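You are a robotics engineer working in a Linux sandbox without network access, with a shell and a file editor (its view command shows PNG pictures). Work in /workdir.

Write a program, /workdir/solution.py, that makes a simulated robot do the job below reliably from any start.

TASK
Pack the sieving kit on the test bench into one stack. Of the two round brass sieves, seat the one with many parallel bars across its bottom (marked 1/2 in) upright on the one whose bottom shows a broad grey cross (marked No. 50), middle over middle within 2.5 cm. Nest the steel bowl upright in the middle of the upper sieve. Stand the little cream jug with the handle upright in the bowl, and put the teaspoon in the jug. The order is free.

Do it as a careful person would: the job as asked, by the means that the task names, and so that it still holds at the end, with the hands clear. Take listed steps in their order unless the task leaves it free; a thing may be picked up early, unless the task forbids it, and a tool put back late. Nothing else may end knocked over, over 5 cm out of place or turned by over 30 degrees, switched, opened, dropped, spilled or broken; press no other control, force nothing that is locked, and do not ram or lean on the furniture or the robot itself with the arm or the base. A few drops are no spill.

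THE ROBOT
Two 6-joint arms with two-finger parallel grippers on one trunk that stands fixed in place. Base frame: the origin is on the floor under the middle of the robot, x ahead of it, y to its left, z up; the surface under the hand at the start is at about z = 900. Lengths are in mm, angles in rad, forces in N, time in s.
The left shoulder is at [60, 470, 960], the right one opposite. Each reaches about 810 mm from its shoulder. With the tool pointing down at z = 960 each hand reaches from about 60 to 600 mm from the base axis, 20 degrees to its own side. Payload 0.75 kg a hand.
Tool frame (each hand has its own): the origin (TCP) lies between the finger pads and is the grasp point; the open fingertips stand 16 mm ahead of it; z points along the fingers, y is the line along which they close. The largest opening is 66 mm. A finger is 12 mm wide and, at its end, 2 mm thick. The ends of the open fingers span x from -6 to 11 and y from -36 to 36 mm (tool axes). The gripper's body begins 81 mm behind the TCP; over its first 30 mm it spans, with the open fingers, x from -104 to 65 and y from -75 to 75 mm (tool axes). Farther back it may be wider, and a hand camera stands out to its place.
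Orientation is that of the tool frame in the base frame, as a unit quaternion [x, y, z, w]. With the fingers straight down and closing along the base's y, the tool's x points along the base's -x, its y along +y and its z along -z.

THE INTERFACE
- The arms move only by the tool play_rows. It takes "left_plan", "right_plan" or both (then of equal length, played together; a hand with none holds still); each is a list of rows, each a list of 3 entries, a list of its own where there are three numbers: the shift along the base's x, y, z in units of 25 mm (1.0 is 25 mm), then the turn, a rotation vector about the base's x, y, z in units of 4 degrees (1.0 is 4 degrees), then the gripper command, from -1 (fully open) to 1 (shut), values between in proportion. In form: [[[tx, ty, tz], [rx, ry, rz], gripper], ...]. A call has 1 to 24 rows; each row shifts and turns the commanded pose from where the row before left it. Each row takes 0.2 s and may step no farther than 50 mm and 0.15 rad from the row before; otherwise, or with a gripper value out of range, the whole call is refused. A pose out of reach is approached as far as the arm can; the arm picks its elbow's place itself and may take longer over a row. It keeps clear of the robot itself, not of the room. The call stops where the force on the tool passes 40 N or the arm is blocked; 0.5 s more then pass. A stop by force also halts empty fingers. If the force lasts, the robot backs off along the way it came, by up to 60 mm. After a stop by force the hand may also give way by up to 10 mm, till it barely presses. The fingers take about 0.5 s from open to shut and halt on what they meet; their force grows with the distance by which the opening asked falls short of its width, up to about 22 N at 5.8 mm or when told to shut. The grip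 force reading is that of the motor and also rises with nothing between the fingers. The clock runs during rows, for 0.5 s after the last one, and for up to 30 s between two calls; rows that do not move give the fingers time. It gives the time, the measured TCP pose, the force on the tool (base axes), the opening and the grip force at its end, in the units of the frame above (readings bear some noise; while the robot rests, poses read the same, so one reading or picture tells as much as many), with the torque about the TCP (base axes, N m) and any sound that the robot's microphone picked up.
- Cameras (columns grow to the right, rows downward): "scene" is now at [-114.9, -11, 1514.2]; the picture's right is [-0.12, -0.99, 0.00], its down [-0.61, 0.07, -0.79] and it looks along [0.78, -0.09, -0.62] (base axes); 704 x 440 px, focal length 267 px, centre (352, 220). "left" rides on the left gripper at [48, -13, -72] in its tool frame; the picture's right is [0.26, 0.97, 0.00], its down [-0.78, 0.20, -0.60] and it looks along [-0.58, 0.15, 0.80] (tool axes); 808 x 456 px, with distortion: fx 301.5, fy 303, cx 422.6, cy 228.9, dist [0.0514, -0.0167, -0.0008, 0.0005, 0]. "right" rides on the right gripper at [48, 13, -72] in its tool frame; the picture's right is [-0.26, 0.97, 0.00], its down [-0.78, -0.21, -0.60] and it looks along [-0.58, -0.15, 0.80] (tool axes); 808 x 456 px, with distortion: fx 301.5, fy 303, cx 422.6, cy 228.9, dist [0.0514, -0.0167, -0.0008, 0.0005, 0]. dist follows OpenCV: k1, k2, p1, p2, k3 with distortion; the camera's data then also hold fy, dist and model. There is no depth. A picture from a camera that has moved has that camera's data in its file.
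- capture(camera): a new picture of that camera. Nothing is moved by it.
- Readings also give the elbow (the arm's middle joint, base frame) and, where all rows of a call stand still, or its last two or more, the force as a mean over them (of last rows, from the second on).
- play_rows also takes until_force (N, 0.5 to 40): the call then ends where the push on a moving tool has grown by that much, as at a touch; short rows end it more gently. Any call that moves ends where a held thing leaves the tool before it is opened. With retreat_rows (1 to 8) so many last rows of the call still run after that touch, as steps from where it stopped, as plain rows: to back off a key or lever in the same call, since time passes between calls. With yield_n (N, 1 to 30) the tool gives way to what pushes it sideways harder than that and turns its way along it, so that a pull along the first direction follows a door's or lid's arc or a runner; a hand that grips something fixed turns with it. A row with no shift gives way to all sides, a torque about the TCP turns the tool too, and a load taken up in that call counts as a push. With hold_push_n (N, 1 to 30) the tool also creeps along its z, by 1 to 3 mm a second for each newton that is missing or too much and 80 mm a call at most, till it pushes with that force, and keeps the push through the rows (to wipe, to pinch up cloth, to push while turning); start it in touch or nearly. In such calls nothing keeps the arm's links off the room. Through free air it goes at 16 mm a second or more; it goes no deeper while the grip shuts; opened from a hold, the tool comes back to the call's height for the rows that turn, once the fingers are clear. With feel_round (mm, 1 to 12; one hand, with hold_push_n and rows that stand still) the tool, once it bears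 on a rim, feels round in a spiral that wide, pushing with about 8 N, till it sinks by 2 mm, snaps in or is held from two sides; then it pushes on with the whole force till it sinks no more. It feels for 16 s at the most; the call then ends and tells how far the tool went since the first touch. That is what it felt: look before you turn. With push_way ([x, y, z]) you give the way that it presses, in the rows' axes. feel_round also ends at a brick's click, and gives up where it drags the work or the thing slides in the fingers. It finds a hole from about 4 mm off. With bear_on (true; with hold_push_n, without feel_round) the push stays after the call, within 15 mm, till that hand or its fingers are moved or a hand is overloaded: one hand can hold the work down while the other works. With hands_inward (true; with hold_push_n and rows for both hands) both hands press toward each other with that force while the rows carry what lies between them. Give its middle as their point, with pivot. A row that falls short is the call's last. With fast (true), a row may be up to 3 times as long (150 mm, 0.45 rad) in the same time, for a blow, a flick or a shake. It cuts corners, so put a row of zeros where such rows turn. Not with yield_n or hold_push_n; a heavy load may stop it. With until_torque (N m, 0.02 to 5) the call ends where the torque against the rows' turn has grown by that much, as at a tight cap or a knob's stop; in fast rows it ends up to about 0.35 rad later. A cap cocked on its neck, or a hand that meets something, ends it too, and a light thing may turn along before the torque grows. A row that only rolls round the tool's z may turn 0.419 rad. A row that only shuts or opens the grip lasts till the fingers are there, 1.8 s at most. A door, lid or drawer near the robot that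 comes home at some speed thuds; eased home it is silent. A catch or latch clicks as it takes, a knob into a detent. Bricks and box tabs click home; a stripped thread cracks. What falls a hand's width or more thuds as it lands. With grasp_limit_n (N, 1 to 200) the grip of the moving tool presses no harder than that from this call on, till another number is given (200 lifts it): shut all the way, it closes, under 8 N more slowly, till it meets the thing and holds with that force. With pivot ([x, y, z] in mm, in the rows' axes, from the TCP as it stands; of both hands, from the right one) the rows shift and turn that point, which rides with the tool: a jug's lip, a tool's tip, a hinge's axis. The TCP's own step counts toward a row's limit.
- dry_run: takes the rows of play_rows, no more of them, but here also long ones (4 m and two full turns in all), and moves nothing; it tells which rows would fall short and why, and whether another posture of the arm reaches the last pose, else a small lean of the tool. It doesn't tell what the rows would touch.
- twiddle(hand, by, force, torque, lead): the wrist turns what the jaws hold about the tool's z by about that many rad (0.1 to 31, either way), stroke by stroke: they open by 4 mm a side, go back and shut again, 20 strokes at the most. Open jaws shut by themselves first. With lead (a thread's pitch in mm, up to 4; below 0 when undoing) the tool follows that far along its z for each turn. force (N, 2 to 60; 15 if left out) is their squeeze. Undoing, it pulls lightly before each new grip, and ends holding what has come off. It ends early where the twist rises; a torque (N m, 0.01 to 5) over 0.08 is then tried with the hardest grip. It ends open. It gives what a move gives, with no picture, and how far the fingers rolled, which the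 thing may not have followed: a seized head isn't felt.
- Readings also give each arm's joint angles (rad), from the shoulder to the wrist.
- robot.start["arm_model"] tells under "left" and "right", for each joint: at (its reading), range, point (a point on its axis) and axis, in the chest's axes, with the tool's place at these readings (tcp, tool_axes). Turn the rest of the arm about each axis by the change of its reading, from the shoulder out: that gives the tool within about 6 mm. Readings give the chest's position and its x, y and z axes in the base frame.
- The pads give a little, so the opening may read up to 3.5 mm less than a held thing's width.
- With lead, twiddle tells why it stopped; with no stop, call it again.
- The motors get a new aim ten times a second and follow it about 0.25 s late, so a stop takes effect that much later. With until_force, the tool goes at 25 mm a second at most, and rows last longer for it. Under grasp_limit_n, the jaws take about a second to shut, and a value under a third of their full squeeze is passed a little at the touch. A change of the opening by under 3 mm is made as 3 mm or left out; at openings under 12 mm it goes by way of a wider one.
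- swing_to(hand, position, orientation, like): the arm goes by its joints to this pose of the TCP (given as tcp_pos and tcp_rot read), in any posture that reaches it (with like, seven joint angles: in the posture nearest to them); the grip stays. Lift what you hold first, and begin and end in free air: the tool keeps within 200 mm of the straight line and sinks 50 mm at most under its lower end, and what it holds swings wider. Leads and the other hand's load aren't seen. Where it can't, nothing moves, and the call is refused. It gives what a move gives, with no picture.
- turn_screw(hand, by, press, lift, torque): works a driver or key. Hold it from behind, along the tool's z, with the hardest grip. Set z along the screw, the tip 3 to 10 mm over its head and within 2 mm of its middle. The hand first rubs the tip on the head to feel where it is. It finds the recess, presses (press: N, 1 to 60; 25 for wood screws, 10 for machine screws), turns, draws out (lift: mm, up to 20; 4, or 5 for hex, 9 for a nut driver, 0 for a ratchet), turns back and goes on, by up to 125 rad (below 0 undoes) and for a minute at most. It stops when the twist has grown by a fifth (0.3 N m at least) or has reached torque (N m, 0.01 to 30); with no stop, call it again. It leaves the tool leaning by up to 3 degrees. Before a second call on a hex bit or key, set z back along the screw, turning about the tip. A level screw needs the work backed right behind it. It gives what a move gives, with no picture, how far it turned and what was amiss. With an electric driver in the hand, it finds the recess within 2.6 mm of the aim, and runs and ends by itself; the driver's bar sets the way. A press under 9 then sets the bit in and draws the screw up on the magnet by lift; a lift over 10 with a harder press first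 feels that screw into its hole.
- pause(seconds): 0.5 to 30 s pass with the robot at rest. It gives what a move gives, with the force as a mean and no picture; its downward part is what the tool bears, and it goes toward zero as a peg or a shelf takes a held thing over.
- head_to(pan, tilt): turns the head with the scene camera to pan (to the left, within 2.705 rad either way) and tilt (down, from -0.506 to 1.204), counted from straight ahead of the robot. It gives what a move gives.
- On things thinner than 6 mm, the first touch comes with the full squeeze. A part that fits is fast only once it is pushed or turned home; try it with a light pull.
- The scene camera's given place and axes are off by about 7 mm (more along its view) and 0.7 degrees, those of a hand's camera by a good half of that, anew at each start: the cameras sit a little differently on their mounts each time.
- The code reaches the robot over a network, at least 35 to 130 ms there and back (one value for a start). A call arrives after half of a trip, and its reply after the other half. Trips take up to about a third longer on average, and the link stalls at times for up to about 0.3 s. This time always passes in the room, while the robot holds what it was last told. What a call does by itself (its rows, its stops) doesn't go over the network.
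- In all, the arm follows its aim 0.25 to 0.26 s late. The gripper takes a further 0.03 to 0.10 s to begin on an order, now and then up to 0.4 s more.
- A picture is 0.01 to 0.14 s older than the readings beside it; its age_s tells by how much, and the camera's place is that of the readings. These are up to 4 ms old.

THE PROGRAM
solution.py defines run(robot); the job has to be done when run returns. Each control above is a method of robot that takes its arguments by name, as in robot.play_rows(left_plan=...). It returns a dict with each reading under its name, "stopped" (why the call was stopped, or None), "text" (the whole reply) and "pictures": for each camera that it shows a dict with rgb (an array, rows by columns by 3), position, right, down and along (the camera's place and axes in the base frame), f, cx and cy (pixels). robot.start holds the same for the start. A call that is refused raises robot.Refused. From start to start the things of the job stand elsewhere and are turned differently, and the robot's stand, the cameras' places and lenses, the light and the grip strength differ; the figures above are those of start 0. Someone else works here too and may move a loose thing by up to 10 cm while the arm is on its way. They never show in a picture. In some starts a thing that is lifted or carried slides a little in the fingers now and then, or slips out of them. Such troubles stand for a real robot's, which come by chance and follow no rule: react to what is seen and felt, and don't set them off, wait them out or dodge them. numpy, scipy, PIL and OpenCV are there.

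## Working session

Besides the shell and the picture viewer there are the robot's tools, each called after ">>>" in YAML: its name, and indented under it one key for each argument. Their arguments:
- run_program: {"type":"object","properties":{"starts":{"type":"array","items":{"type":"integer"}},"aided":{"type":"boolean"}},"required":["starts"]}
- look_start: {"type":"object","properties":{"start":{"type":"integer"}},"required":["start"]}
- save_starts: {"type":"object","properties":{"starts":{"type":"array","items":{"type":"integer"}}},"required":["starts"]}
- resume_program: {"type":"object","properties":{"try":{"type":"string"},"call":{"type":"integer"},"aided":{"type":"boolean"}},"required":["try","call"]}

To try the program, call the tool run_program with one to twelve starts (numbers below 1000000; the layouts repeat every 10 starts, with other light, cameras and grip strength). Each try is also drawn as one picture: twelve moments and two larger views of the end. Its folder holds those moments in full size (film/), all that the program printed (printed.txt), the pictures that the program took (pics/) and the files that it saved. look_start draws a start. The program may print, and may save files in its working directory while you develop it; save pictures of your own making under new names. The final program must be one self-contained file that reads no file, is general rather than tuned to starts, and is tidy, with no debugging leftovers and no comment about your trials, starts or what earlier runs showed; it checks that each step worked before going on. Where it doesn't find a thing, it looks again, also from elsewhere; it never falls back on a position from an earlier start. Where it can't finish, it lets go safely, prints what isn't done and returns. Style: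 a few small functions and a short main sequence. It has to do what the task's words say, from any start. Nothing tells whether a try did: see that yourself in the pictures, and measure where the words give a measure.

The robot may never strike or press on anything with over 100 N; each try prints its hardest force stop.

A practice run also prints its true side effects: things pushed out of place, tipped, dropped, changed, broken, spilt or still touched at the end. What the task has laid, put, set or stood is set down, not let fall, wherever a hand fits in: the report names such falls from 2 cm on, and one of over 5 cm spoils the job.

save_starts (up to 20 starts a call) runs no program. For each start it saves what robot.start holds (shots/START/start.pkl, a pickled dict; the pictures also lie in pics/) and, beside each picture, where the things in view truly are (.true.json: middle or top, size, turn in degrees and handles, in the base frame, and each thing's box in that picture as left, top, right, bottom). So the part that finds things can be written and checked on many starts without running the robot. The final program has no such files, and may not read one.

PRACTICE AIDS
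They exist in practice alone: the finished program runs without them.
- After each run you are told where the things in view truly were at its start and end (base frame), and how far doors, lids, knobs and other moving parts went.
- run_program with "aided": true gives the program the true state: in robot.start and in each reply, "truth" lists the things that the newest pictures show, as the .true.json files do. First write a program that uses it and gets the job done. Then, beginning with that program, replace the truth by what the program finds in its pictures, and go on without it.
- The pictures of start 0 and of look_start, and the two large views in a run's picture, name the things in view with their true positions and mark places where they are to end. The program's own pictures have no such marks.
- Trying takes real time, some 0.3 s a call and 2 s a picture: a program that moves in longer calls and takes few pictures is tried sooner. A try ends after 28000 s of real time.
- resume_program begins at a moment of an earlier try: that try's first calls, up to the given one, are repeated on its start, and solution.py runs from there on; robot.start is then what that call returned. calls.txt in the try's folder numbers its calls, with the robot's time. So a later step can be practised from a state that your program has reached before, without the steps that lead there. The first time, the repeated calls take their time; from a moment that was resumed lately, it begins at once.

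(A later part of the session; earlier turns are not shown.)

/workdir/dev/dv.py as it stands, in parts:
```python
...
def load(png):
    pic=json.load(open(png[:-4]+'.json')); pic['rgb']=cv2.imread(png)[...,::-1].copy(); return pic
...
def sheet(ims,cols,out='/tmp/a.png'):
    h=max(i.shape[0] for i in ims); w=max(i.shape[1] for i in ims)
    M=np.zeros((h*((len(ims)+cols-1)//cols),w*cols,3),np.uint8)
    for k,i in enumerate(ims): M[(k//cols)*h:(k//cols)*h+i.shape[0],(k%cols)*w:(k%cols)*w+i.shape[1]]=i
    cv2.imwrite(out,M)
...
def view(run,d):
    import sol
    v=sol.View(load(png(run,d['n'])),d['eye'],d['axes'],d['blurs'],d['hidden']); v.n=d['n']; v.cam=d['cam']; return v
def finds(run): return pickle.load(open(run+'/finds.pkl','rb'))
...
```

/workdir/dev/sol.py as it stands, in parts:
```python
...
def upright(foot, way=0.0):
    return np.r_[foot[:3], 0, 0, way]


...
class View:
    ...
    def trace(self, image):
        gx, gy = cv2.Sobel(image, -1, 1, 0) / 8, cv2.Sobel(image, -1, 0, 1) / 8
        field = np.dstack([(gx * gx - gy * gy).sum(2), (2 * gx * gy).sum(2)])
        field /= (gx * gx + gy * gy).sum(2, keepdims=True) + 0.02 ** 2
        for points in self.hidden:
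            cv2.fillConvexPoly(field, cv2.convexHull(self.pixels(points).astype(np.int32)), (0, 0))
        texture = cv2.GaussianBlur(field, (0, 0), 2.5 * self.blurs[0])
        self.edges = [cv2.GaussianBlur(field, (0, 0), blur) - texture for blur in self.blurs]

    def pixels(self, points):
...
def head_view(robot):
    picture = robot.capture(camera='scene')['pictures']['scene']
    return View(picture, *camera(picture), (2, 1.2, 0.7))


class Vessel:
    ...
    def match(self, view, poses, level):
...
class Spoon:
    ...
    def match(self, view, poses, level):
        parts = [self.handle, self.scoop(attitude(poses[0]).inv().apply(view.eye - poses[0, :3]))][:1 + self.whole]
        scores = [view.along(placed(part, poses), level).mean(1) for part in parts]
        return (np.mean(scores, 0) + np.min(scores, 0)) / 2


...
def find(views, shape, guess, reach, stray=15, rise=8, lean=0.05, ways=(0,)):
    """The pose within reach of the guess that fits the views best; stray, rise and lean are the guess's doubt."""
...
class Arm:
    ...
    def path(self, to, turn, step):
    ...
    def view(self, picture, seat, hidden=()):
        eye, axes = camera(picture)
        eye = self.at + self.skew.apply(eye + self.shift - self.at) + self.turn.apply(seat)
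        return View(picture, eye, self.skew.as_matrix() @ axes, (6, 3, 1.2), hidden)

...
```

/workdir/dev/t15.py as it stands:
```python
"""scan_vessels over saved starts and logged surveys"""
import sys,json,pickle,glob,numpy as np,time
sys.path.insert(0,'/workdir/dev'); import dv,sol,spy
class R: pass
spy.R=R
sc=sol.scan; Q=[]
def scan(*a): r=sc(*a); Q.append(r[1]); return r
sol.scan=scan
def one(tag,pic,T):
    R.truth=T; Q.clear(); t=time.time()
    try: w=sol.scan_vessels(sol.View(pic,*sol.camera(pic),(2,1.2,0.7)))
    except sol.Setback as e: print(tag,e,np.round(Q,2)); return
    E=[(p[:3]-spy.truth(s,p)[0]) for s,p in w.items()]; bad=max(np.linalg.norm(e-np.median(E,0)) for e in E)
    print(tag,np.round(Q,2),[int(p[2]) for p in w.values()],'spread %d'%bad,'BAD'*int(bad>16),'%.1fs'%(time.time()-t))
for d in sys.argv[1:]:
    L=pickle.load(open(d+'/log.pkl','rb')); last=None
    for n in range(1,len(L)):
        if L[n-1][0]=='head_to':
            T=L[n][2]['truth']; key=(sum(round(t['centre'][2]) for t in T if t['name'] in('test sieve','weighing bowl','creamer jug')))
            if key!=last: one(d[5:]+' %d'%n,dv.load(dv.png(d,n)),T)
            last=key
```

```bash
cd /workdir; python3 - <<'EOF'
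p='dev/sol.py'; s=open(p).read()
def sub(a,b):
    global s
    assert s.count(a)==1,(s.count(a),a); s=s.replace(a,b)
sub('''        texture = cv2.GaussianBlur(field, (0, 0), 2.5 * self.blurs[0])
        self.edges = [cv2.GaussianBlur(field, (0, 0), blur) - texture for blur in self.blurs]
''','''        coarse, medium, fine, stripes = (cv2.GaussianBlur(field, (0, 0), blur) for blur in self.blurs)
        self.edges = [coarse - stripes, medium - stripes, fine]
''')
sub("(2, 1.2, 0.7))","(2, 1.2, 0.7, 8))"); sub("(6, 3, 1.2), hidden","(6, 3, 1.2, 18), hidden")
open(p,'w').write(s)
p='dev/dv.py'; s=open(p).read()
sub("d['axes'],d['blurs'],","d['axes'],(2,1.2,0.7,8) if d['cam']=='scene' else (6,3,1.2,18),")
open(p,'w').write(s)
EOF
sed -i 's/(2,1.2,0.7))/(2,1.2,0.7,8))/' dev/t15.py
cat >> dev/t15.py <<'EOF'
if len(sys.argv)==1:
    for n in range(40):
        T=json.load(open('shots/%d/pics/000_scene.true.json'%n)); T=T['things'] if isinstance(T,dict) else T
        one(n,dv.load('shots/%d/pics/000_scene.png'%n),T)
EOF
python3 dev/t15.py runs/016* runs/017_start[2789] | cut -c1-100
cat > dev/t13.py <<'EOF'
"""robustness of the wide hand-view searches with shifted guesses"""
import sys,numpy as np,importlib,time
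sys.path.insert(0,'/workdir/dev'); import dv,sol as m
rng=np.random.default_rng(1)
for d in sys.argv[1:]:
    seen={}; out=[]
    for f in dv.finds(d):
        if f['kind']!='find' or len(f['views'])!=1 or f['views'][0]['cam']=='scene' or f['k']['reach']<50 or f['shape']=='teaspoon': continue
        key=(f['shape'],f['k']['reach'])
        if key in seen or np.linalg.norm(f['guess'][:3]-f['truth'][0])>70: continue
        seen[key]=1; v=dv.view(d,f['views'][0])
        s={x.name:x for x in(m.CROSS,m.BARS,m.BOWL,m.JUG)}[f['shape']]; s.least=-1; t=time.time()
        P=[m.find([v],s,m.upright(f['guess'])+np.r_[rng.uniform(-20,20,2),0,0,0,0],60,stray=25,rise=10,lean=0.06) for _ in range(3)]
        out.append('%s%d %.2f:'%(f['shape'][:3],v.n,f['q'])+'/'.join('%.2f'%s.match(v,p[None],2)[0] for p in P))
    print(d[5:],*out,'%.1fs'%((time.time()-t)/3))
EOF
python3 dev/t13.py runs/016_start[13] runs/017_start[2789]
```

```text
016_start0 4 [0.75 0.39 0.71 0.35 0.82 0.4 ] [900, 900, 900, 900] spread 5  0.7s
016_start0 83 [0.59 0.68 0.29 0.64 0.77 0.39] [900, 952, 900, 900] spread 3  0.7s
016_start1 4 [0.79 0.46 0.71 0.37 0.77 0.65] [900, 900, 900, 900] spread 3  0.7s
016_start1 82 [0.67 0.71 0.37 0.72 0.72 0.66] [900, 952, 900, 900] spread 3  0.7s
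016_start1 113 [0.46 0.68 0.37 0.5  0.72 0.7 ] [900, 952, 900, 956] spread 2  0.7s
016_start1 172 [0.48 0.67 0.26 0.54 0.54 0.65] [900, 952, 958, 956] spread 3  0.7s
016_start3 4 [0.84 0.43 0.77 0.32 0.81 0.44] [900, 900, 900, 900] spread 5  0.7s
016_start3 98 [0.52 0.72 0.28 0.57 0.78 0.45] [900, 952, 900, 900] spread 4  0.7s
016_start3 131 [0.36 0.57 0.32 0.42 0.75 0.58] [900, 952, 900, 956] spread 4  0.7s
016_start3 165 [0.37 0.56 0.21 0.47 0.61 0.57] [900, 952, 958, 956] spread 4  0.7s
017_start2 4 [0.74 0.5  0.73 0.33 0.71 0.59] [900, 900, 900, 900] spread 8  0.6s
017_start2 81 [0.61 0.66 0.34 0.63 0.66 0.58] [900, 952, 900, 900] spread 6  0.7s
017_start2 113 [0.52 0.56 0.33 0.42 0.65 0.54] [900, 952, 900, 956] spread 6  0.7s
017_start2 167 [0.48 0.54 0.27 0.44 0.55 0.49] [900, 952, 958, 956] spread 5  0.8s
017_start7 4 [0.72 0.5  0.67 0.33 0.77 0.52] [900, 900, 900, 900] spread 14  0.7s
017_start7 220 [0.53 0.6  0.27 0.59 0.77 0.49] [900, 952, 900, 900] spread 10  0.7s
017_start8 4 [0.75 0.49 0.74 0.19 0.74 0.66] [900, 900, 900, 900] spread 6  0.7s
017_start8 113 [0.49 0.6  0.33 0.56 0.76 0.63] [900, 952, 900, 900] spread 4  0.7s
017_start8 164 [0.57 0.57 0.34 0.44 0.78 0.76] [900, 952, 900, 956] spread 2  0.7s
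017_start8 282 [0.4  0.65 0.28 0.47 0.59 0.66] [900, 952, 958, 956] spread 4  0.7s
017_start9 4 [0.63 0.37 0.54 0.28 0.79 0.66] [900, 900, 900, 900] spread 9  0.6s
017_start9 80 [0.62 0.58 0.35 0.66 0.75 0.65] [900, 952, 900, 900] spread 10  0.7s
017_start9 111 [0.41 0.52 0.33 0.44 0.75 0.76] [900, 952, 900, 956] spread 5  0.7s
017_start9 174 [0.45 0.52 0.26 0.49 0.56 0.72] [900, 952, 958, 956] spread 4  0.7s
016_start1 jug7 0.69:0.73/0.72/0.73 No.52 0.73:0.75/0.75/0.75 1/255 0.64:0.66/0.66/0.66 1/285 0.71:0.71/0.71/0.71 bow88 0.50:0.51/0.52/0.52 bow116 0.70:0.69/0.71/0.71 jug119 0.60:0.60/0.60/0.60 0.6s
016_start3 jug7 0.61:0.68/0.68/0.68 No.68 0.72:0.74/0.74/0.74 1/271 0.68:0.70/0.69/0.70 1/2101 0.74:0.76/0.76/0.76 bow104 0.58:0.61/0.61/0.61 bow134 0.72:0.72/0.68/0.73 jug137 0.54:0.55/0.55/0.55 0.6s
017_start2 jug7 0.69:0.71/0.71/0.71 No.50 0.66:0.69/0.69/0.69 1/254 0.68:0.68/0.68/0.68 1/284 0.70:0.70/0.70/0.70 bow87 0.58:0.59/0.59/0.59 bow116 0.63:0.66/0.67/0.66 jug119 0.58:0.58/0.58/0.58 0.6s
017_start7 jug7 0.73:0.76/0.76/0.76 No.124 0.74:0.76/0.76/0.76 1/2127 0.33:0.64/0.59/0.44 1/2223 0.71:0.72/0.72/0.72 bow226 0.64:0.66/0.66/0.66 0.5s
017_start8 jug7 0.70:0.75/0.75/0.75 No.83 0.67:0.72/0.72/0.72 1/286 0.58:0.68/0.68/0.68 1/2116 0.58:0.62/0.62/0.62 bow119 0.56:0.59/0.58/0.58 bow238 0.64:0.70/0.69/0.70 jug241 0.77:0.77/0.77/0.77 0.6s
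017_start9 jug7 0.67:0.73/0.73/0.73 No.50 0.73:0.73/0.73/0.73 1/253 0.64:0.65/0.65/0.65 1/283 0.73:0.74/0.74/0.74 bow86 0.57:0.57/0.57/0.57 bow114 0.64:0.62/0.68/0.67 jug117 0.71:0.72/0.72/0.72 0.6s
```

>>> run_program:
  starts: [7,8,4,5,6]
  aided: true

```text
start 7: the program ran to its end; ended at 357 s after 265 calls; force stops 0; side effects: none; picture: runs/018_start7/film.png
truly, at the start (base frame, mm): test sieve middle [455.0, 266.0, 926.0], turned 178.0 degrees; test sieve middle [484.0, 40.0, 926.0], turned 89.0 degrees; weighing bowl middle [452.0, -395.0, 930.0], turned 92.0 degrees; creamer jug middle [465.0, -216.0, 937.0], turned 4.0 degrees; teaspoon middle [460.0, -115.0, 907.0], turned 0.0 degrees; pan of damp stone middle [460.0, 490.0, 952.0], turned -87.0 degrees; pan of damp stone middle [460.0, 490.0, 917.0], turned -90.0 degrees; tin of asphalt binder middle [460.0, 660.0, 927.0], turned 0.0 degrees; sample cup middle [610.0, 490.0, 955.0], turned 0.0 degrees; asphalt core middle [460.0, 770.0, 931.0], turned 0.0 degrees; bench balance tare key middle [599.0, -405.0, 938.0], slid to -0.0 (shut 0.0, open 3.0); sample oven door middle [545.0, 823.0, 1137.0], turned to 0.0 degrees (shut 0.0, open 110.0); gauge plunger middle [705.0, -50.0, 1093.0], slid to -0.0 (shut 0.0, open 75.0)
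truly, at the end (base frame, mm): test sieve middle [474.0, 38.0, 978.0], turned 154.0 degrees; test sieve middle [484.0, 40.0, 926.0], turned 89.0 degrees; weighing bowl middle [475.0, 36.0, 986.0], turned 120.0 degrees; creamer jug middle [478.0, 41.0, 997.0], turned 20.0 degrees; teaspoon middle [474.0, 50.0, 1022.0], turned -121.0 degrees; pan of damp stone middle [460.0, 490.0, 952.0], turned -87.0 degrees; pan of damp stone middle [460.0, 490.0, 917.0], turned -90.0 degrees; tin of asphalt binder middle [460.0, 660.0, 927.0], turned 0.0 degrees; sample cup middle [610.0, 490.0, 955.0], turned 0.0 degrees; bench balance tare key middle [599.0, -405.0, 938.0], slid to -0.0 (shut 0.0, open 3.0)
truly, parts that move: bench balance tare key slides from 0 (shut) to 3 (open) mm: -0 at the start, -0 to -0 on the way, -0 at the end; sample oven door turns from 0 (shut) to 110 (open) degrees: 0 at the start, 0 to 0 on the way, 0 at the end; gauge plunger slides from 0 (shut) to 75 (open) mm: -0 at the start, -0 to -0 on the way, -0 at the end; hot plate dial turns from 0 (shut) to 140 (open) degrees: 0 at the start, 0 to 0 on the way, 0 at the end; bags drawer slides from 0 (shut) to 368 (open) mm: 0 at the start, 0 to 0 on the way, 0 at the end; sample oven power switch turns from -12 (shut) to 12 (open) degrees: -12 at the start, -12 to -12 on the way, -12 at the end
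['#109 the bowl is not to be seen', '#116 the bowl is not to be seen', '#123 the bowl is not to be seen', '#130 the bowl is not to be seen', '#134 the 1/2 in sieve would not take the thing', '#163 the bowl is not to be seen', '#170 the bowl is not to be seen', '#177 the bowl is not to be seen', '#184 the bowl is not to be seen', '#188 the 1/2 in sieve would not take the thing']

start 8: the program ran to its end; ended at 224 s after 156 calls; force stops 0; side effects: none; picture: runs/018_start8/film.png
truly, at the start (base frame, mm): test sieve middle [422.0, 214.0, 926.0], turned -94.0 degrees; test sieve middle [395.0, -25.0, 926.0], turned -95.0 degrees; weighing bowl middle [389.0, -426.0, 930.0], turned -84.0 degrees; creamer jug middle [412.0, -250.0, 937.0], turned 0.0 degrees; teaspoon middle [410.0, -165.0, 907.0], turned 0.0 degrees; pan of damp stone middle [410.0, 440.0, 952.0], turned -87.0 degrees; pan of damp stone middle [410.0, 440.0, 917.0], turned -90.0 degrees; tin of asphalt binder middle [410.0, 610.0, 927.0], turned 0.0 degrees; sample cup middle [560.0, 440.0, 955.0], turned 0.0 degrees; sample oven power switch middle [506.0, 665.0, 957.0], turned to -12.0 degrees (shut -12.0, open 12.0); sample oven door middle [495.0, 773.0, 1137.0], turned to 0.0 degrees (shut 0.0, open 110.0); asphalt core middle [410.0, 720.0, 931.0], turned 0.0 degrees; bench balance tare key middle [549.0, -455.0, 938.0], slid to -0.0 (shut 0.0, open 3.0); gauge plunger middle [655.0, -100.0, 1093.0], slid to -0.0 (shut 0.0, open 75.0)
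truly, at the end (base frame, mm): test sieve middle [390.0, -26.0, 978.0], turned -101.0 degrees; test sieve middle [395.0, -25.0, 926.0], turned -95.0 degrees; weighing bowl middle [390.0, -26.0, 986.0], turned -38.0 degrees; creamer jug middle [396.0, -20.0, 997.0], turned 17.0 degrees; teaspoon middle [394.0, -12.0, 1022.0], turned -136.0 degrees; pan of damp stone middle [410.0, 440.0, 952.0], turned -87.0 degrees; pan of damp stone middle [410.0, 440.0, 917.0], turned -90.0 degrees; tin of asphalt binder middle [410.0, 610.0, 927.0], turned 0.0 degrees; asphalt core middle [410.0, 720.0, 931.0], turned 0.0 degrees; sample cup middle [560.0, 440.0, 955.0], turned 0.0 degrees; bench balance tare key middle [549.0, -455.0, 938.0], slid to -0.0 (shut 0.0, open 3.0); sample oven power switch middle [506.0, 665.0, 957.0], turned to -12.0 degrees (shut -12.0, open 12.0); sample oven door middle [495.0, 773.0, 1137.0], turned to 0.0 degrees (shut 0.0, open 110.0)
truly, parts that move: sample oven power switch turns from -12 (shut) to 12 (open) degrees: -12 at the start, -12 to -12 on the way, -12 at the end; sample oven door turns from 0 (shut) to 110 (open) degrees: 0 at the start, 0 to 0 on the way, 0 at the end; bench balance tare key slides from 0 (shut) to 3 (open) mm: -0 at the start, -0 to -0 on the way, -0 at the end; gauge plunger slides from 0 (shut) to 75 (open) mm: -0 at the start, -0 to -0 on the way, -0 at the end; hot plate dial turns from 0 (shut) to 140 (open) degrees: 0 at the start, 0 to 0 on the way, 0 at the end; bags drawer slides from 0 (shut) to 368 (open) mm: 0 at the start, 0 to 0 on the way, 0 at the end

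start 4: the program ran to its end; ended at 413 s after 311 calls; force stops 0; side effects: none; picture: runs/018_start4/film.png
truly, at the start (base frame, mm): test sieve middle [530.0, 260.0, 926.0], turned 0.0 degrees; test sieve middle [496.0, 23.0, 926.0], turned -87.0 degrees; weighing bowl middle [545.0, -297.0, 930.0], turned 0.0 degrees; creamer jug middle [512.0, -200.0, 937.0], turned 0.0 degrees; teaspoon middle [469.0, -138.0, 907.0], turned 180.0 degrees; pan of damp stone middle [510.0, 490.0, 952.0], turned -87.0 degrees; pan of damp stone middle [510.0, 490.0, 917.0], turned -90.0 degrees; tin of asphalt binder middle [510.0, 660.0, 927.0], turned 0.0 degrees; sample cup middle [660.0, 490.0, 955.0], turned 0.0 degrees; asphalt core middle [510.0, 770.0, 931.0], turned 0.0 degrees; sample oven power switch middle [606.0, 715.0, 957.0], turned to -12.0 degrees (shut -12.0, open 12.0)
truly, at the end (base frame, mm): test sieve middle [496.0, 26.0, 978.0], turned -9.0 degrees; test sieve middle [494.0, 29.0, 926.0], turned -84.0 degrees; weighing bowl middle [516.0, 29.0, 986.0], turned 24.0 degrees; creamer jug middle [521.0, 30.0, 997.0], turned 37.0 degrees; teaspoon middle [509.0, 37.0, 1022.0], turned -90.0 degrees; pan of damp stone middle [510.0, 490.0, 952.0], turned -87.0 degrees; pan of damp stone middle [510.0, 490.0, 917.0], turned -90.0 degrees; tin of asphalt binder middle [510.0, 660.0, 927.0], turned 0.0 degrees
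truly, parts that move: sample oven power switch turns from -12 (shut) to 12 (open) degrees: -12 at the start, -12 to -12 on the way, -12 at the end; hot plate dial turns from 0 (shut) to 140 (open) degrees: 0 at the start, 0 to 0 on the way, 0 at the end; gauge plunger slides from 0 (shut) to 75 (open) mm: -0 at the start, -0 to -0 on the way, -0 at the end; bench balance tare key slides from 0 (shut) to 3 (open) mm: -0 at the start, -0 to -0 on the way, -0 at the end; bags drawer slides from 0 (shut) to 368 (open) mm: 0 at the start, 0 to 0 on the way, 0 at the end; discs drawer slides from 0 (shut) to 368 (open) mm: 0 at the start, 0 to 0 on the way, 0 at the end
['#29 the fingers missed the teaspoon', '#59 the fingers missed the teaspoon', '#94 the fingers missed the teaspoon', '#270 the jug is not to be seen']

start 5: the program ran to its end; ended at 208 s after 152 calls; force stops 0; side effects: none; picture: runs/018_start5/film.png
truly, at the start (base frame, mm): test sieve middle [427.0, 200.0, 926.0], turned -90.0 degrees; test sieve middle [423.0, -19.0, 926.0], turned -89.0 degrees; weighing bowl middle [388.0, -403.0, 930.0], turned 41.0 degrees; creamer jug middle [412.0, -250.0, 937.0], turned 0.0 degrees; teaspoon middle [445.0, -174.0, 907.0], turned 171.0 degrees; pan of damp stone middle [410.0, 440.0, 952.0], turned -87.0 degrees; pan of damp stone middle [410.0, 440.0, 917.0], turned -90.0 degrees; tin of asphalt binder middle [410.0, 610.0, 927.0], turned 0.0 degrees; sample cup middle [560.0, 440.0, 955.0], turned 0.0 degrees; sample oven power switch middle [506.0, 665.0, 957.0], turned to -12.0 degrees (shut -12.0, open 12.0); asphalt core middle [410.0, 720.0, 931.0], turned 0.0 degrees; sample oven door middle [495.0, 773.0, 1137.0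], turned to 0.0 degrees (shut 0.0, open 110.0); gauge plunger middle [655.0, -100.0, 1093.0], slid to -0.0 (shut 0.0, open 75.0); bench balance tare key middle [549.0, -455.0, 938.0], slid to -0.0 (shut 0.0, open 3.0)
truly, at the end (base frame, mm): test sieve middle [426.0, -21.0, 978.0], turned -111.0 degrees; test sieve middle [423.0, -19.0, 926.0], turned -89.0 degrees; weighing bowl middle [427.0, -13.0, 986.0], turned 95.0 degrees; creamer jug middle [430.0, -10.0, 997.0], turned 24.0 degrees; teaspoon middle [422.0, -1.0, 1022.0], turned -104.0 degrees; pan of damp stone middle [410.0, 440.0, 952.0], turned -87.0 degrees; pan of damp stone middle [410.0, 440.0, 917.0], turned -90.0 degrees; tin of asphalt binder middle [410.0, 610.0, 927.0], turned 0.0 degrees; bench balance tare key middle [549.0, -455.0, 938.0], slid to -0.0 (shut 0.0, open 3.0); asphalt core middle [410.0, 720.0, 931.0], turned 0.0 degrees; sample cup middle [560.0, 440.0, 955.0], turned 0.0 degrees; sample oven power switch middle [506.0, 665.0, 957.0], turned to -12.0 degrees (shut -12.0, open 12.0); sample oven door middle [495.0, 773.0, 1137.0], turned to 0.0 degrees (shut 0.0, open 110.0)
truly, parts that move: sample oven power switch turns from -12 (shut) to 12 (open) degrees: -12 at the start, -12 to -12 on the way, -12 at the end; sample oven door turns from 0 (shut) to 110 (open) degrees: 0 at the start, 0 to 0 on the way, 0 at the end; gauge plunger slides from 0 (shut) to 75 (open) mm: -0 at the start, -0 to -0 on the way, -0 at the end; bench balance tare key slides from 0 (shut) to 3 (open) mm: -0 at the start, -0 to -0 on the way, -0 at the end; hot plate dial turns from 0 (shut) to 140 (open) degrees: 0 at the start, 0 to 0 on the way, 0 at the end; bags drawer slides from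 0 (shut) to 368 (open) mm: 0 at the start, 0 to 0 on the way, 0 at the end; discs drawer slides from 0 (shut) to 368 (open) mm: 0 at the start, 0 to 0 on the way, 0 at the end

start 6: the program ran to its end; ended at 232 s after 167 calls; force stops 0; side effects: none; picture: runs/018_start6/film.png
truly, at the start (base frame, mm): test sieve middle [430.0, 210.0, 926.0], turned 0.0 degrees; test sieve middle [421.0, -28.0, 926.0], turned 178.0 degrees; weighing bowl middle [399.0, -454.0, 930.0], turned 146.0 degrees; creamer jug middle [412.0, -250.0, 937.0], turned 0.0 degrees; teaspoon middle [438.0, -176.0, 907.0], turned 1.0 degrees; pan of damp stone middle [410.0, 440.0, 952.0], turned -87.0 degrees; pan of damp stone middle [410.0, 440.0, 917.0], turned -90.0 degrees; tin of asphalt binder middle [410.0, 610.0, 927.0], turned 0.0 degrees; sample cup middle [560.0, 440.0, 955.0], turned 0.0 degrees; sample oven power switch middle [506.0, 665.0, 957.0], turned to -12.0 degrees (shut -12.0, open 12.0); asphalt core middle [410.0, 720.0, 931.0], turned 0.0 degrees; sample oven door middle [495.0, 773.0, 1137.0], turned to 0.0 degrees (shut 0.0, open 110.0); gauge plunger middle [655.0, -100.0, 1093.0], slid to -0.0 (shut 0.0, open 75.0); bench balance tare key middle [549.0, -455.0, 938.0], slid to -0.0 (shut 0.0, open 3.0)
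truly, at the end (base frame, mm): test sieve middle [418.0, -31.0, 978.0], turned -36.0 degrees; test sieve middle [421.0, -28.0, 926.0], turned 178.0 degrees; weighing bowl middle [420.0, -29.0, 986.0], turned -159.0 degrees; creamer jug middle [428.0, -24.0, 997.0], turned 24.0 degrees; teaspoon middle [426.0, -17.0, 1022.0], turned -135.0 degrees; pan of damp stone middle [410.0, 440.0, 952.0], turned -87.0 degrees; pan of damp stone middle [410.0, 440.0, 917.0], turned -90.0 degrees; tin of asphalt binder middle [410.0, 610.0, 927.0], turned 0.0 degrees; bench balance tare key middle [549.0, -455.0, 938.0], slid to -0.0 (shut 0.0, open 3.0); sample cup middle [560.0, 440.0, 955.0], turned 0.0 degrees; sample oven power switch middle [506.0, 665.0, 957.0], turned to -12.0 degrees (shut -12.0, open 12.0); sample oven door middle [495.0, 773.0, 1137.0], turned to 0.0 degrees (shut 0.0, open 110.0)
truly, parts that move: sample oven power switch turns from -12 (shut) to 12 (open) degrees: -12 at the start, -12 to -12 on the way, -12 at the end; sample oven door turns from 0 (shut) to 110 (open) degrees: 0 at the start, 0 to 0 on the way, 0 at the end; gauge plunger slides from 0 (shut) to 75 (open) mm: -0 at the start, -0 to -0 on the way, -0 at the end; bench balance tare key slides from 0 (shut) to 3 (open) mm: -0 at the start, -0 to -0 on the way, -0 at the end; hot plate dial turns from 0 (shut) to 140 (open) degrees: 0 at the start, 0 to 0 on the way, 0 at the end; bags drawer slides from 0 (shut) to 368 (open) mm: 0 at the start, 0 to 0 on the way, 0 at the end; discs drawer slides from 0 (shut) to 368 (open) mm: 0 at the start, 0 to 0 on the way, 0 at the end
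['#13 the jug has been moved']
```

```bash
cd /workdir/runs; cat > ../dev/seg.sh <<'EOF'
#!/bin/bash
# seg.sh run from to
awk -v a=$2 -v b=$3 '/^ #[0-9]/{n=substr($1,2)+0} n>=a&&n<=b' /workdir/runs/$1/notes.txt | grep -vE "\.scan|^ *scan |Looking|Lifting" | cut -c1-165 | sed 's/lean \[0 0 0\] //; s/  */ /g; s/\[ /[/g; s/ *$//; s/find //; s/'"'"'//g'
EOF
chmod +x ../dev/seg.sh; ../dev/seg.sh 018_start7 90 109; echo; ../dev/seg.sh 018_start4 13 29
```

```text
 #91 l d [44 -222 -35] at [293 253 1129] F [-4 5 -4] gap 65.7
 [s92] 1/2 in sieve q0.59 [501 56 952] d[1 0 0] ERR [19 16 0] true [482 40 952] tilt 0 yaw 154.0
 [l93] 1/2 in sieve q0.70 [481 33 948] d[-20 -23 -4] ERR [-1 -7 -4] true [482 40 952] tilt 0 yaw 154.0
 shift [21. 23. 6.] skew [-3.5 3. 0. ]
 plan ((0, 74, 53), array([42., 70., 90.]))
 #94 r d [173 -76 -42] at [420 -544 1119] F [-10 8 -6] gap 65.7
 #95 r d [5 0 -49] at [425 -546 1074] F [1 -2 6] gap 65.7
 [s96] bowl q0.55 [479 -395 900] d[0 0 0] ERR [27 0 1] true [452 -395 900] tilt 0 yaw 92.0
 [r97] bowl q0.67 [483 -403 915] d[4 -8 15] lean [1 -4 0] ERR [31 -8 15] true [452 -395 900] tilt 0 yaw 92.0
 shift [6. 10. -9.] skew [-5.2 -1.9 0.1]
 #98 r d [-67 111 -42] at [361 -437 1028] F [8 -5 2] gap 65.7
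 [r99] bowl q0.49 [470 -398 901] d[-9 -3 1] lean [1 0 0] ERR [18 -3 2] true [452 -395 900] tilt 0 yaw 92.0
 shift [16. 16. -9.] skew [-6.4 -1.8 0.1]
 #100 r d [13 27 -33] at [372 -409 1000] F [0 -2 6] gap 35.6
 #101 r d [2 -2 -6] at [373 -408 992] F [-7 4 -1] gap 35.6
 #102 r d [11 11 -14] at [384 -399 979] F [-4 -1 2] gap 35.6
 #103 r d [10 13 -17] at [394 -386 964] F [1 -3 5] gap 35.6
 #104 r d [0 0 0] at [394 -386 962] F [0 -1 3] gap 4.3
 #105 r d [0 0 160] at [398 -386 1109] F [2 0 -9] gap 4.3
 #106 r d [11 353 -2] at [408 -34 1110] F [-12 -13 -8] gap 4.3
 #107 r d [2 74 0] at [411 40 1108] F [-12 -15 -10] gap 4.3
 [s108, l109] 1/2 in sieve q0.57 [500 57 952] d[-1 1 0] ERR [18 17 0] true [482 40 952] tilt 0 yaw 154.0
!! SETBACK (the bowl is not to be seen,)
 [s108, l109] bowl q0.12 [490 37 1052] d[-12 -18 4] lean [0 -2 20] ERR [7 -18 -11] true [483 55 1062] tilt 10 yaw 110.0

 #15 r d [-88 105 64] at [373 -146 1070] F [-11 -14 -8] gap 66.0
 #16 r d [1 1 -43] at [374 -142 1031] F [1 4 7] gap 66.0
 [r17] teaspoon q0.40 [466 -124 898] d[-2 3 -2] lean [0 0 179] ERR [-3 14 -2] true [469 -138 907] tilt 0 yaw 180.0
 #18 r d [129 -1 -23] at [501 -144 1002] F [-21 -16 -9] gap 27.9
 #19 r d [2 1 -44] at [505 -141 964] F [4 3 7] gap 27.9
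 #20 r d [-2 -2 -6] at [503 -143 952] F [9 9 6] gap 27.9
 #21 r d [0 0 7] at [502 -143 951] F [-12 -8 -5] gap 27.9
 #22 r d [1 1 7] at [502 -144 951] F [1 2 -2] gap 27.9
 [r23] teaspoon q0.75 [465 -122 900] d[-1 3 0] lean [0 0 180] ERR [-4 16 0] true [469 -138 907] tilt 0 yaw 180.0
 #24 r d [1 4 -6] at [507 -141 951] F [16 10 5] gap 24.1
 #25 r d [-3 1 -6] at [503 -139 947] F [14 9 4] gap 24.1
 #26 r d [0 0 -12] at [502 -139 940] F [10 8 5] gap 24.1
 #27 r PUSH 3.4s [0 0 0] at [503 -138 923] F [-1 -1 6] gap 24.1
 #28 r d [0 -2 1] at [501 -140 923] F [-18 -14 -1] gap 23.8
 #29 r d [0 0 0] at [501 -141 920] F [-11 -8 0] gap 0.0
!! SETBACK (the fingers missed the teaspoon,)
== survey []
```

```bash
cd /workdir/runs; ../dev/seg.sh 018_start4 208 311 | grep -v "shift\|No. 50" | cut -c1-125
```

```text
 #208 r d [0 0 0] at [474 -310 960] F [-4 -1 4] gap 3.1
 #209 r d [0 0 160] at [482 -310 1099] F [1 0 -10] gap 3.1
 #210 r d [-8 -1 21] at [474 -310 1121] F [1 1 -11] gap 3.1
 #211 r d [-51 337 0] at [420 28 1132] F [-14 -20 -15] gap 3.1
 [s212, l213] 1/2 in sieve q0.59 [490 32 952] d[1 0 0] ERR [-3 11 0] true [493 21 952] tilt 0 yaw -38.0
 [s212, l213] bowl q0.28 [494 30 1085] d[6 -2 9] lean [-2 -7 -10] ERR [1 9 2] true [493 21 1084] tilt 7 yaw -1.0
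 #214 r d [1 0 -52] at [418 30 1087] F [2 4 7] gap 3.1
 #215 r d [2 -2 -44] at [421 27 1043] F [2 4 7] gap 3.1
 [s216, l217] 1/2 in sieve q0.35 [491 31 952] d[1 0 0] ERR [-2 10 0] true [493 21 952] tilt 0 yaw -38.0
 [s216, l217] bowl q0.33 [488 31 984] d[-2 1 -2] lean [1 -1 -10] ERR [-3 9 0] true [491 22 984] tilt 1 yaw 0.0
 #218 r d [4 1 -12] at [424 28 1028] F [-10 -9 -2] gap 3.1
 #219 r PUSH 3.3s [0 0 0] at [426 29 1014] F [2 4 7] gap 3.1
 [s220, l221] 1/2 in sieve q0.32 [491 31 952] d[0 0 0] ERR [-2 10 0] true [493 21 952] tilt 0 yaw -38.0
 [s220, l221] bowl q0.31 [493 36 957] d[0 3 2] lean [1 -2 -10] ERR [-2 11 0] true [495 25 956] tilt 1 yaw 0.0
== let_go [right]
 #222 r d [0 0 0] at [427 29 1015] F [7 8 4] gap 24.5
 #223 r d [0 0 30] at [426 27 1028] F [-11 -12 -7] gap 24.8
 #224 r d [2 2 62] at [429 30 1088] F [-9 -12 -10] gap 24.8
== survey []
 #225 l d [-41 237 31] at [250 468 1160] F [-4 -1 -10] gap 65.6
 #226 r d [-179 -500 71] at [253 -468 1171] F [2 1 -8] gap 65.6
== stack [right, left, jug, bowl]
 #229 l d [46 -236 -32] at [295 237 1127] F [-7 6 -7] gap 65.6
 [s230] bowl q0.75 [493 34 956] d[0 0 0] ERR [-2 9 0] true [495 25 956] tilt 0 yaw 0.0
 [l231] bowl q0.63 [494 24 957] d[1 -10 1] lean [0 -1 0] ERR [-1 -1 1] true [495 25 956] tilt 0 yaw 0.0
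 plan ((2, 0, 60), array([50., 30., 50.]))
 #232 r d [117 194 -117] at [364 -278 1063] F [0 -1 7] gap 65.6
 #233 r d [5 3 -58] at [369 -272 1005] F [0 0 9] gap 65.6
 [s234] jug q0.57 [434 -238 900] d[0 0 0] lean [0 0 10] ERR [2 9 1] true [433 -247 900] tilt 0 yaw 1.0
 [r235] jug q0.63 [426 -258 899] d[-8 -20 -1] lean [-1 2 0] ERR [-7 -11 -1] true [433 -247 900] tilt 0 yaw 1.0
 #236 r d [27 -5 -9] at [392 -279 990] F [-11 -5 -3] gap 65.6
 [r237] jug q0.61 [436 -238 901] d[2 0 1] lean [1 1 0] ERR [3 9 1] true [433 -247 900] tilt 0 yaw 1.0
 #238 r d [13 5 1] at [406 -275 989] F [-11 -5 -3] gap 65.6
 #239 r d [14 9 -13] at [419 -266 976] F [-12 -6 1] gap 65.6
 #240 r d [16 9 -14] at [436 -258 962] F [-12 -6 2] gap 65.6
 #241 r d [0 0 0] at [437 -257 962] F [-8 -4 2] gap 60.9
 #242 r d [0 0 150] at [443 -254 1094] F [1 0 -12] gap 60.9
 #243 r d [-6 -2 19] at [438 -255 1114] F [6 4 -8] gap 60.9
 #244 r d [53 269 0] at [489 11 1123] F [-19 -20 -13] gap 60.9
 [s245, l246] bowl q0.61 [493 35 956] d[0 0 0] ERR [-2 10 0] true [495 25 956] tilt 0 yaw 0.0
 [s245, l246] jug q0.31 [490 28 1061] d[2 -1 1] lean [3 0 30] ERR [2 11 1] true [488 18 1060] tilt 3 yaw 18.0
 #247 r d [-2 6 -42] at [487 18 1088] F [3 2 7] gap 60.9
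 #248 r d [0 -1 -39] at [486 17 1047] F [4 5 5] gap 60.9
 [s249, l250] bowl q0.42 [493 35 956] d[0 1 0] ERR [-2 10 0] true [495 25 956] tilt 0 yaw 0.0
 [s249, l250] jug q0.27 [484 33 986] d[-3 1 0] lean [-1 1 30] ERR [-1 9 1] true [485 24 984] tilt 3 yaw 19.0
 #251 r d [2 -1 -13] at [487 16 1029] F [8 7 5] gap 60.9
 #252 r PUSH 3.4s [0 0 0] at [489 17 1023] F [8 9 9] gap 60.9
 [s253, l254] bowl q0.47 [494 36 956] d[1 0 0] ERR [-1 11 0] true [495 25 956] tilt 0 yaw 0.0
 [s253, l254] jug q0.23 [488 34 961] d[-1 0 -1] lean [-1 -1 30] ERR [1 9 0] true [487 25 962] tilt 3 yaw 19.0
== let_go [right]
 #255 r d [0 0 0] at [489 17 1023] F [3 4 2] gap 66.0
 #256 r d [0 0 30] at [487 16 1034] F [-9 -11 -7] gap 66.0
 #257 r d [2 1 64] at [492 19 1097] F [-10 -11 -10] gap 66.0
== survey []
 #258 l d [-46 237 31] at [251 469 1159] F [-3 0 -9] gap 65.6
 #259 r d [-242 -489 61] at [253 -470 1177] F [7 0 1] gap 66.0
== stack [left, right, jug, bowl]
 #262 r d [58 292 -47] at [302 -183 1129] F [-8 -10 -9] gap 66.0
 [s263] bowl q0.70 [493 35 956] d[0 0 0] ERR [-2 10 0] true [495 25 956] tilt 0 yaw 0.0
 [r264] bowl q0.66 [489 18 959] d[-4 -17 3] ERR [-6 -7 4] true [495 25 956] tilt 0 yaw 0.0
 plan ((2, 0, 60), array([50., -40., -50.]))
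 #265 l d [301 -380 -106] at [550 95 1047] F [-14 11 -4] gap 65.6
 #266 l d [2 -5 -42] at [554 88 1012] F [2 0 6] gap 65.6
 [s267] jug q0.52 [611 41 900] d[2 -1 0] lean [0 0 25] ERR [123 18 -59] true [488 23 960] tilt 0 yaw 18.0
 [l268] jug q0.26 [651 29 917] d[42 -13 17] lean [-5 9 0] ERR [163 7 -42] true [488 23 960] tilt 0 yaw 18.0
 #269 l d [79 -24 12] at [629 59 1017] F [-24 13 -4] gap 66.0
!! SETBACK (the jug is not to be seen,)
 [l270] jug q0.12 [596 37 898] d[-13 -5 -2] ERR [61 18 -63] true [535 19 960] tilt 0 yaw 13.0
== survey []
 #271 l d [0 0 73] at [632 61 1056] F [-15 8 -4] gap 65.6
 #272 l d [-382 409 104] at [255 469 1169] F [9 0 8] gap 65.6
 #273 r d [-54 -290 29] at [253 -468 1156] F [2 1 -6] gap 66.0
 #276 r d [62 291 -26] at [311 -181 1130] F [-8 -10 -9] gap 66.0
 plan ((0, -99, 30), array([15., -100., -80.]))
 #279 l d [295 -330 4] at [461 236 1170] F [-9 4 -5] gap 65.6
 #280 l d [86 -96 -48] at [463 234 1167] F [-5 2 -2] gap 65.6
 #281 l d [84 -93 -45] at [464 232 1167] F [-3 1 2] gap 65.6
 #282 l d [84 -91 -45] at [466 229 1162] F [-5 2 0] gap 65.6
 #283 l d [81 -88 -40] at [467 227 1161] F [-4 2 0] gap 65.6
 [s284] 1/2 in sieve q0.48 [528 32 952] d[0 1 0] ERR [5 11 0] true [523 21 952] tilt 0 yaw -39.0
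 [l285] 1/2 in sieve q0.50 [551 43 938] d[23 12 -14] lean [6 -5 0] ERR [28 22 -14] true [523 21 952] tilt 0 yaw -39.0
 #286 l d [-44 -162 -84] at [423 66 1074] F [7 -6 8] gap 65.6
 [l287] 1/2 in sieve q0.33 [526 29 954] d[-2 -2 2] lean [0 -1 0] ERR [3 8 2] true [523 21 952] tilt 0 yaw -39.0
 #288 l d [2 -18 -49] at [425 48 1031] F [3 -2 6] gap 39.8
 #289 l d [3 -6 -27] at [428 42 1003] F [2 -3 6] gap 39.8
 #290 l d [3 -6 -20] at [430 36 982] F [2 -2 6] gap 39.8
 #291 l d [0 0 0] at [428 35 976] F [5 -4 4] gap 3.1
 #292 l d [0 0 38] at [427 36 1004] F [-20 21 -15] gap 3.7
 #293 l d [-28 -33 -3] at [398 2 1001] F [-14 20 -14] gap 3.7
 [s294, r295] 1/2 in sieve q0.32 [491 46 978] d[-7 13 1] lean [2 -3 20] ERR [2 11 5] true [489 35 973] tilt 1 yaw -9.0
 #296 l d [7 -6 7] at [404 -4 1007] F [-19 24 -16] gap 3.7
 #297 l d [1 0 4] at [406 -5 1011] F [-19 23 -16] gap 3.7
 [s298, r299] 1/2 in sieve q0.35 [495 41 985] d[-1 2 3] lean [2 -1 20] ERR [-1 12 9] true [496 29 976] tilt 3 yaw -9.0
 #300 l d [1 0 -15] at [408 -8 983] F [17 -24 1] gap 3.1
 #301 l PUSH 3.3s [0 0 0] at [407 -7 981] F [15 -22 7] gap 3.1
 [s302, r303] 1/2 in sieve q0.32 [498 39 956] d[1 2 3] lean [1 -2 19] ERR [2 13 4] true [496 26 952] tilt 0 yaw -9.0
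== let_go [left]
 #304 l d [0 0 0] at [408 -7 978] F [12 -16 2] gap 24.8
 #305 l d [0 0 30] at [409 -5 1016] F [-11 13 -10] gap 24.8
 #306 l d [0 -2 37] at [410 -6 1062] F [-10 13 -5] gap 24.8
== survey []
 #307 l d [0 0 28] at [410 -6 1062] F [-10 12 -5] gap 24.8
 #308 l d [-160 476 98] at [253 468 1164] F [7 0 4] gap 65.6
 #309 r d [-63 -294 29] at [252 -468 1158] F [0 0 -10] gap 66.0
```

```bash
cd /workdir/runs; for r in "43 59" "78 94" "108 128"; do ../dev/seg.sh 018_start4 $r | grep -E "teaspoon|shift|PUSH|\[0 0 0\]|SETB"; echo; done; python3 - <<'EOF'
import cv2,numpy as np,sys
sys.path.insert(0,'/workdir/dev'); import dv
fs=['018_start4/v261s.jpg','018_start7/v108s.jpg','018_start7/v109l.jpg','018_start7/v099r.jpg']
ims=[]
for f in fs:
    im=cv2.imread(f)
    if 's.jpg' not in f: im=im[::-1,::-1][:,60:740].copy()
    else: im=im[:,:680].copy()
    cv2.putText(im,f,(3,34),0,0.5,(0,255,0)); ims.append(im)
dv.sheet(ims,2)
EOF
```

```text
 [s46] jug q0.78 [500 -193 900] d[0 0 0] lean [0 0 15] ERR [4 10 0] true [497 -203 900] tilt 0 yaw 1.0
 shift [4. 17. -6.] skew [-2.4 -1.4 -0. ]
 [r50] teaspoon q0.32 [325 -337 898] d[-41 -21 -2] lean [0 0 87] ERR [-202 -227 -2] true [527 -110 907] tilt 18 yaw 178.0
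 [r54] teaspoon q0.39 [318 -334 900] d[-7 2 0] lean [0 0 87] ERR [-209 -224 0] true [527 -110 907] tilt 18 yaw 178.0
 #57 r PUSH 3.3s [0 0 0] at [312 -394 910] F [2 0 8] gap 23.8
 #59 r d [0 0 0] at [311 -394 910] F [-2 -1 4] gap 0.0
!! SETBACK (the fingers missed the teaspoon,)

 [r80] teaspoon q0.48 [522 -94 897] d[-2 5 -3] lean [0 0 176] ERR [-5 16 -3] true [527 -110 907] tilt 18 yaw 178.0
 [r86] teaspoon q0.67 [523 -92 900] d[0 3 0] lean [0 0 177] ERR [-4 18 0] true [527 -110 907] tilt 18 yaw 178.0
 #92 r PUSH 3.3s [0 0 0] at [548 -120 918] F [24 19 11] gap 23.5
 #94 r d [0 0 0] at [559 -114 925] F [-4 -3 3] gap 0.0
!! SETBACK (the fingers missed the teaspoon,)

 [s111] jug q0.75 [434 -238 900] d[0 0 0] lean [0 0 10] ERR [2 10 0] true [433 -249 900] tilt 0 yaw -2.0
 shift [1. 17. -6.] skew [-2.2 -0.5 0. ]
 [r115] teaspoon q0.42 [522 -97 897] d[-6 2 -3] lean [0 0 178] ERR [-5 14 -3] true [527 -111 907] tilt 5 yaw 178.0
 [r121] teaspoon q0.75 [518 -95 900] d[-4 2 0] lean [0 0 179] ERR [-9 16 0] true [527 -111 907] tilt 5 yaw 178.0
 #127 r PUSH 3.3s [0 0 0] at [561 -113 918] F [23 16 13] gap 24.1
```

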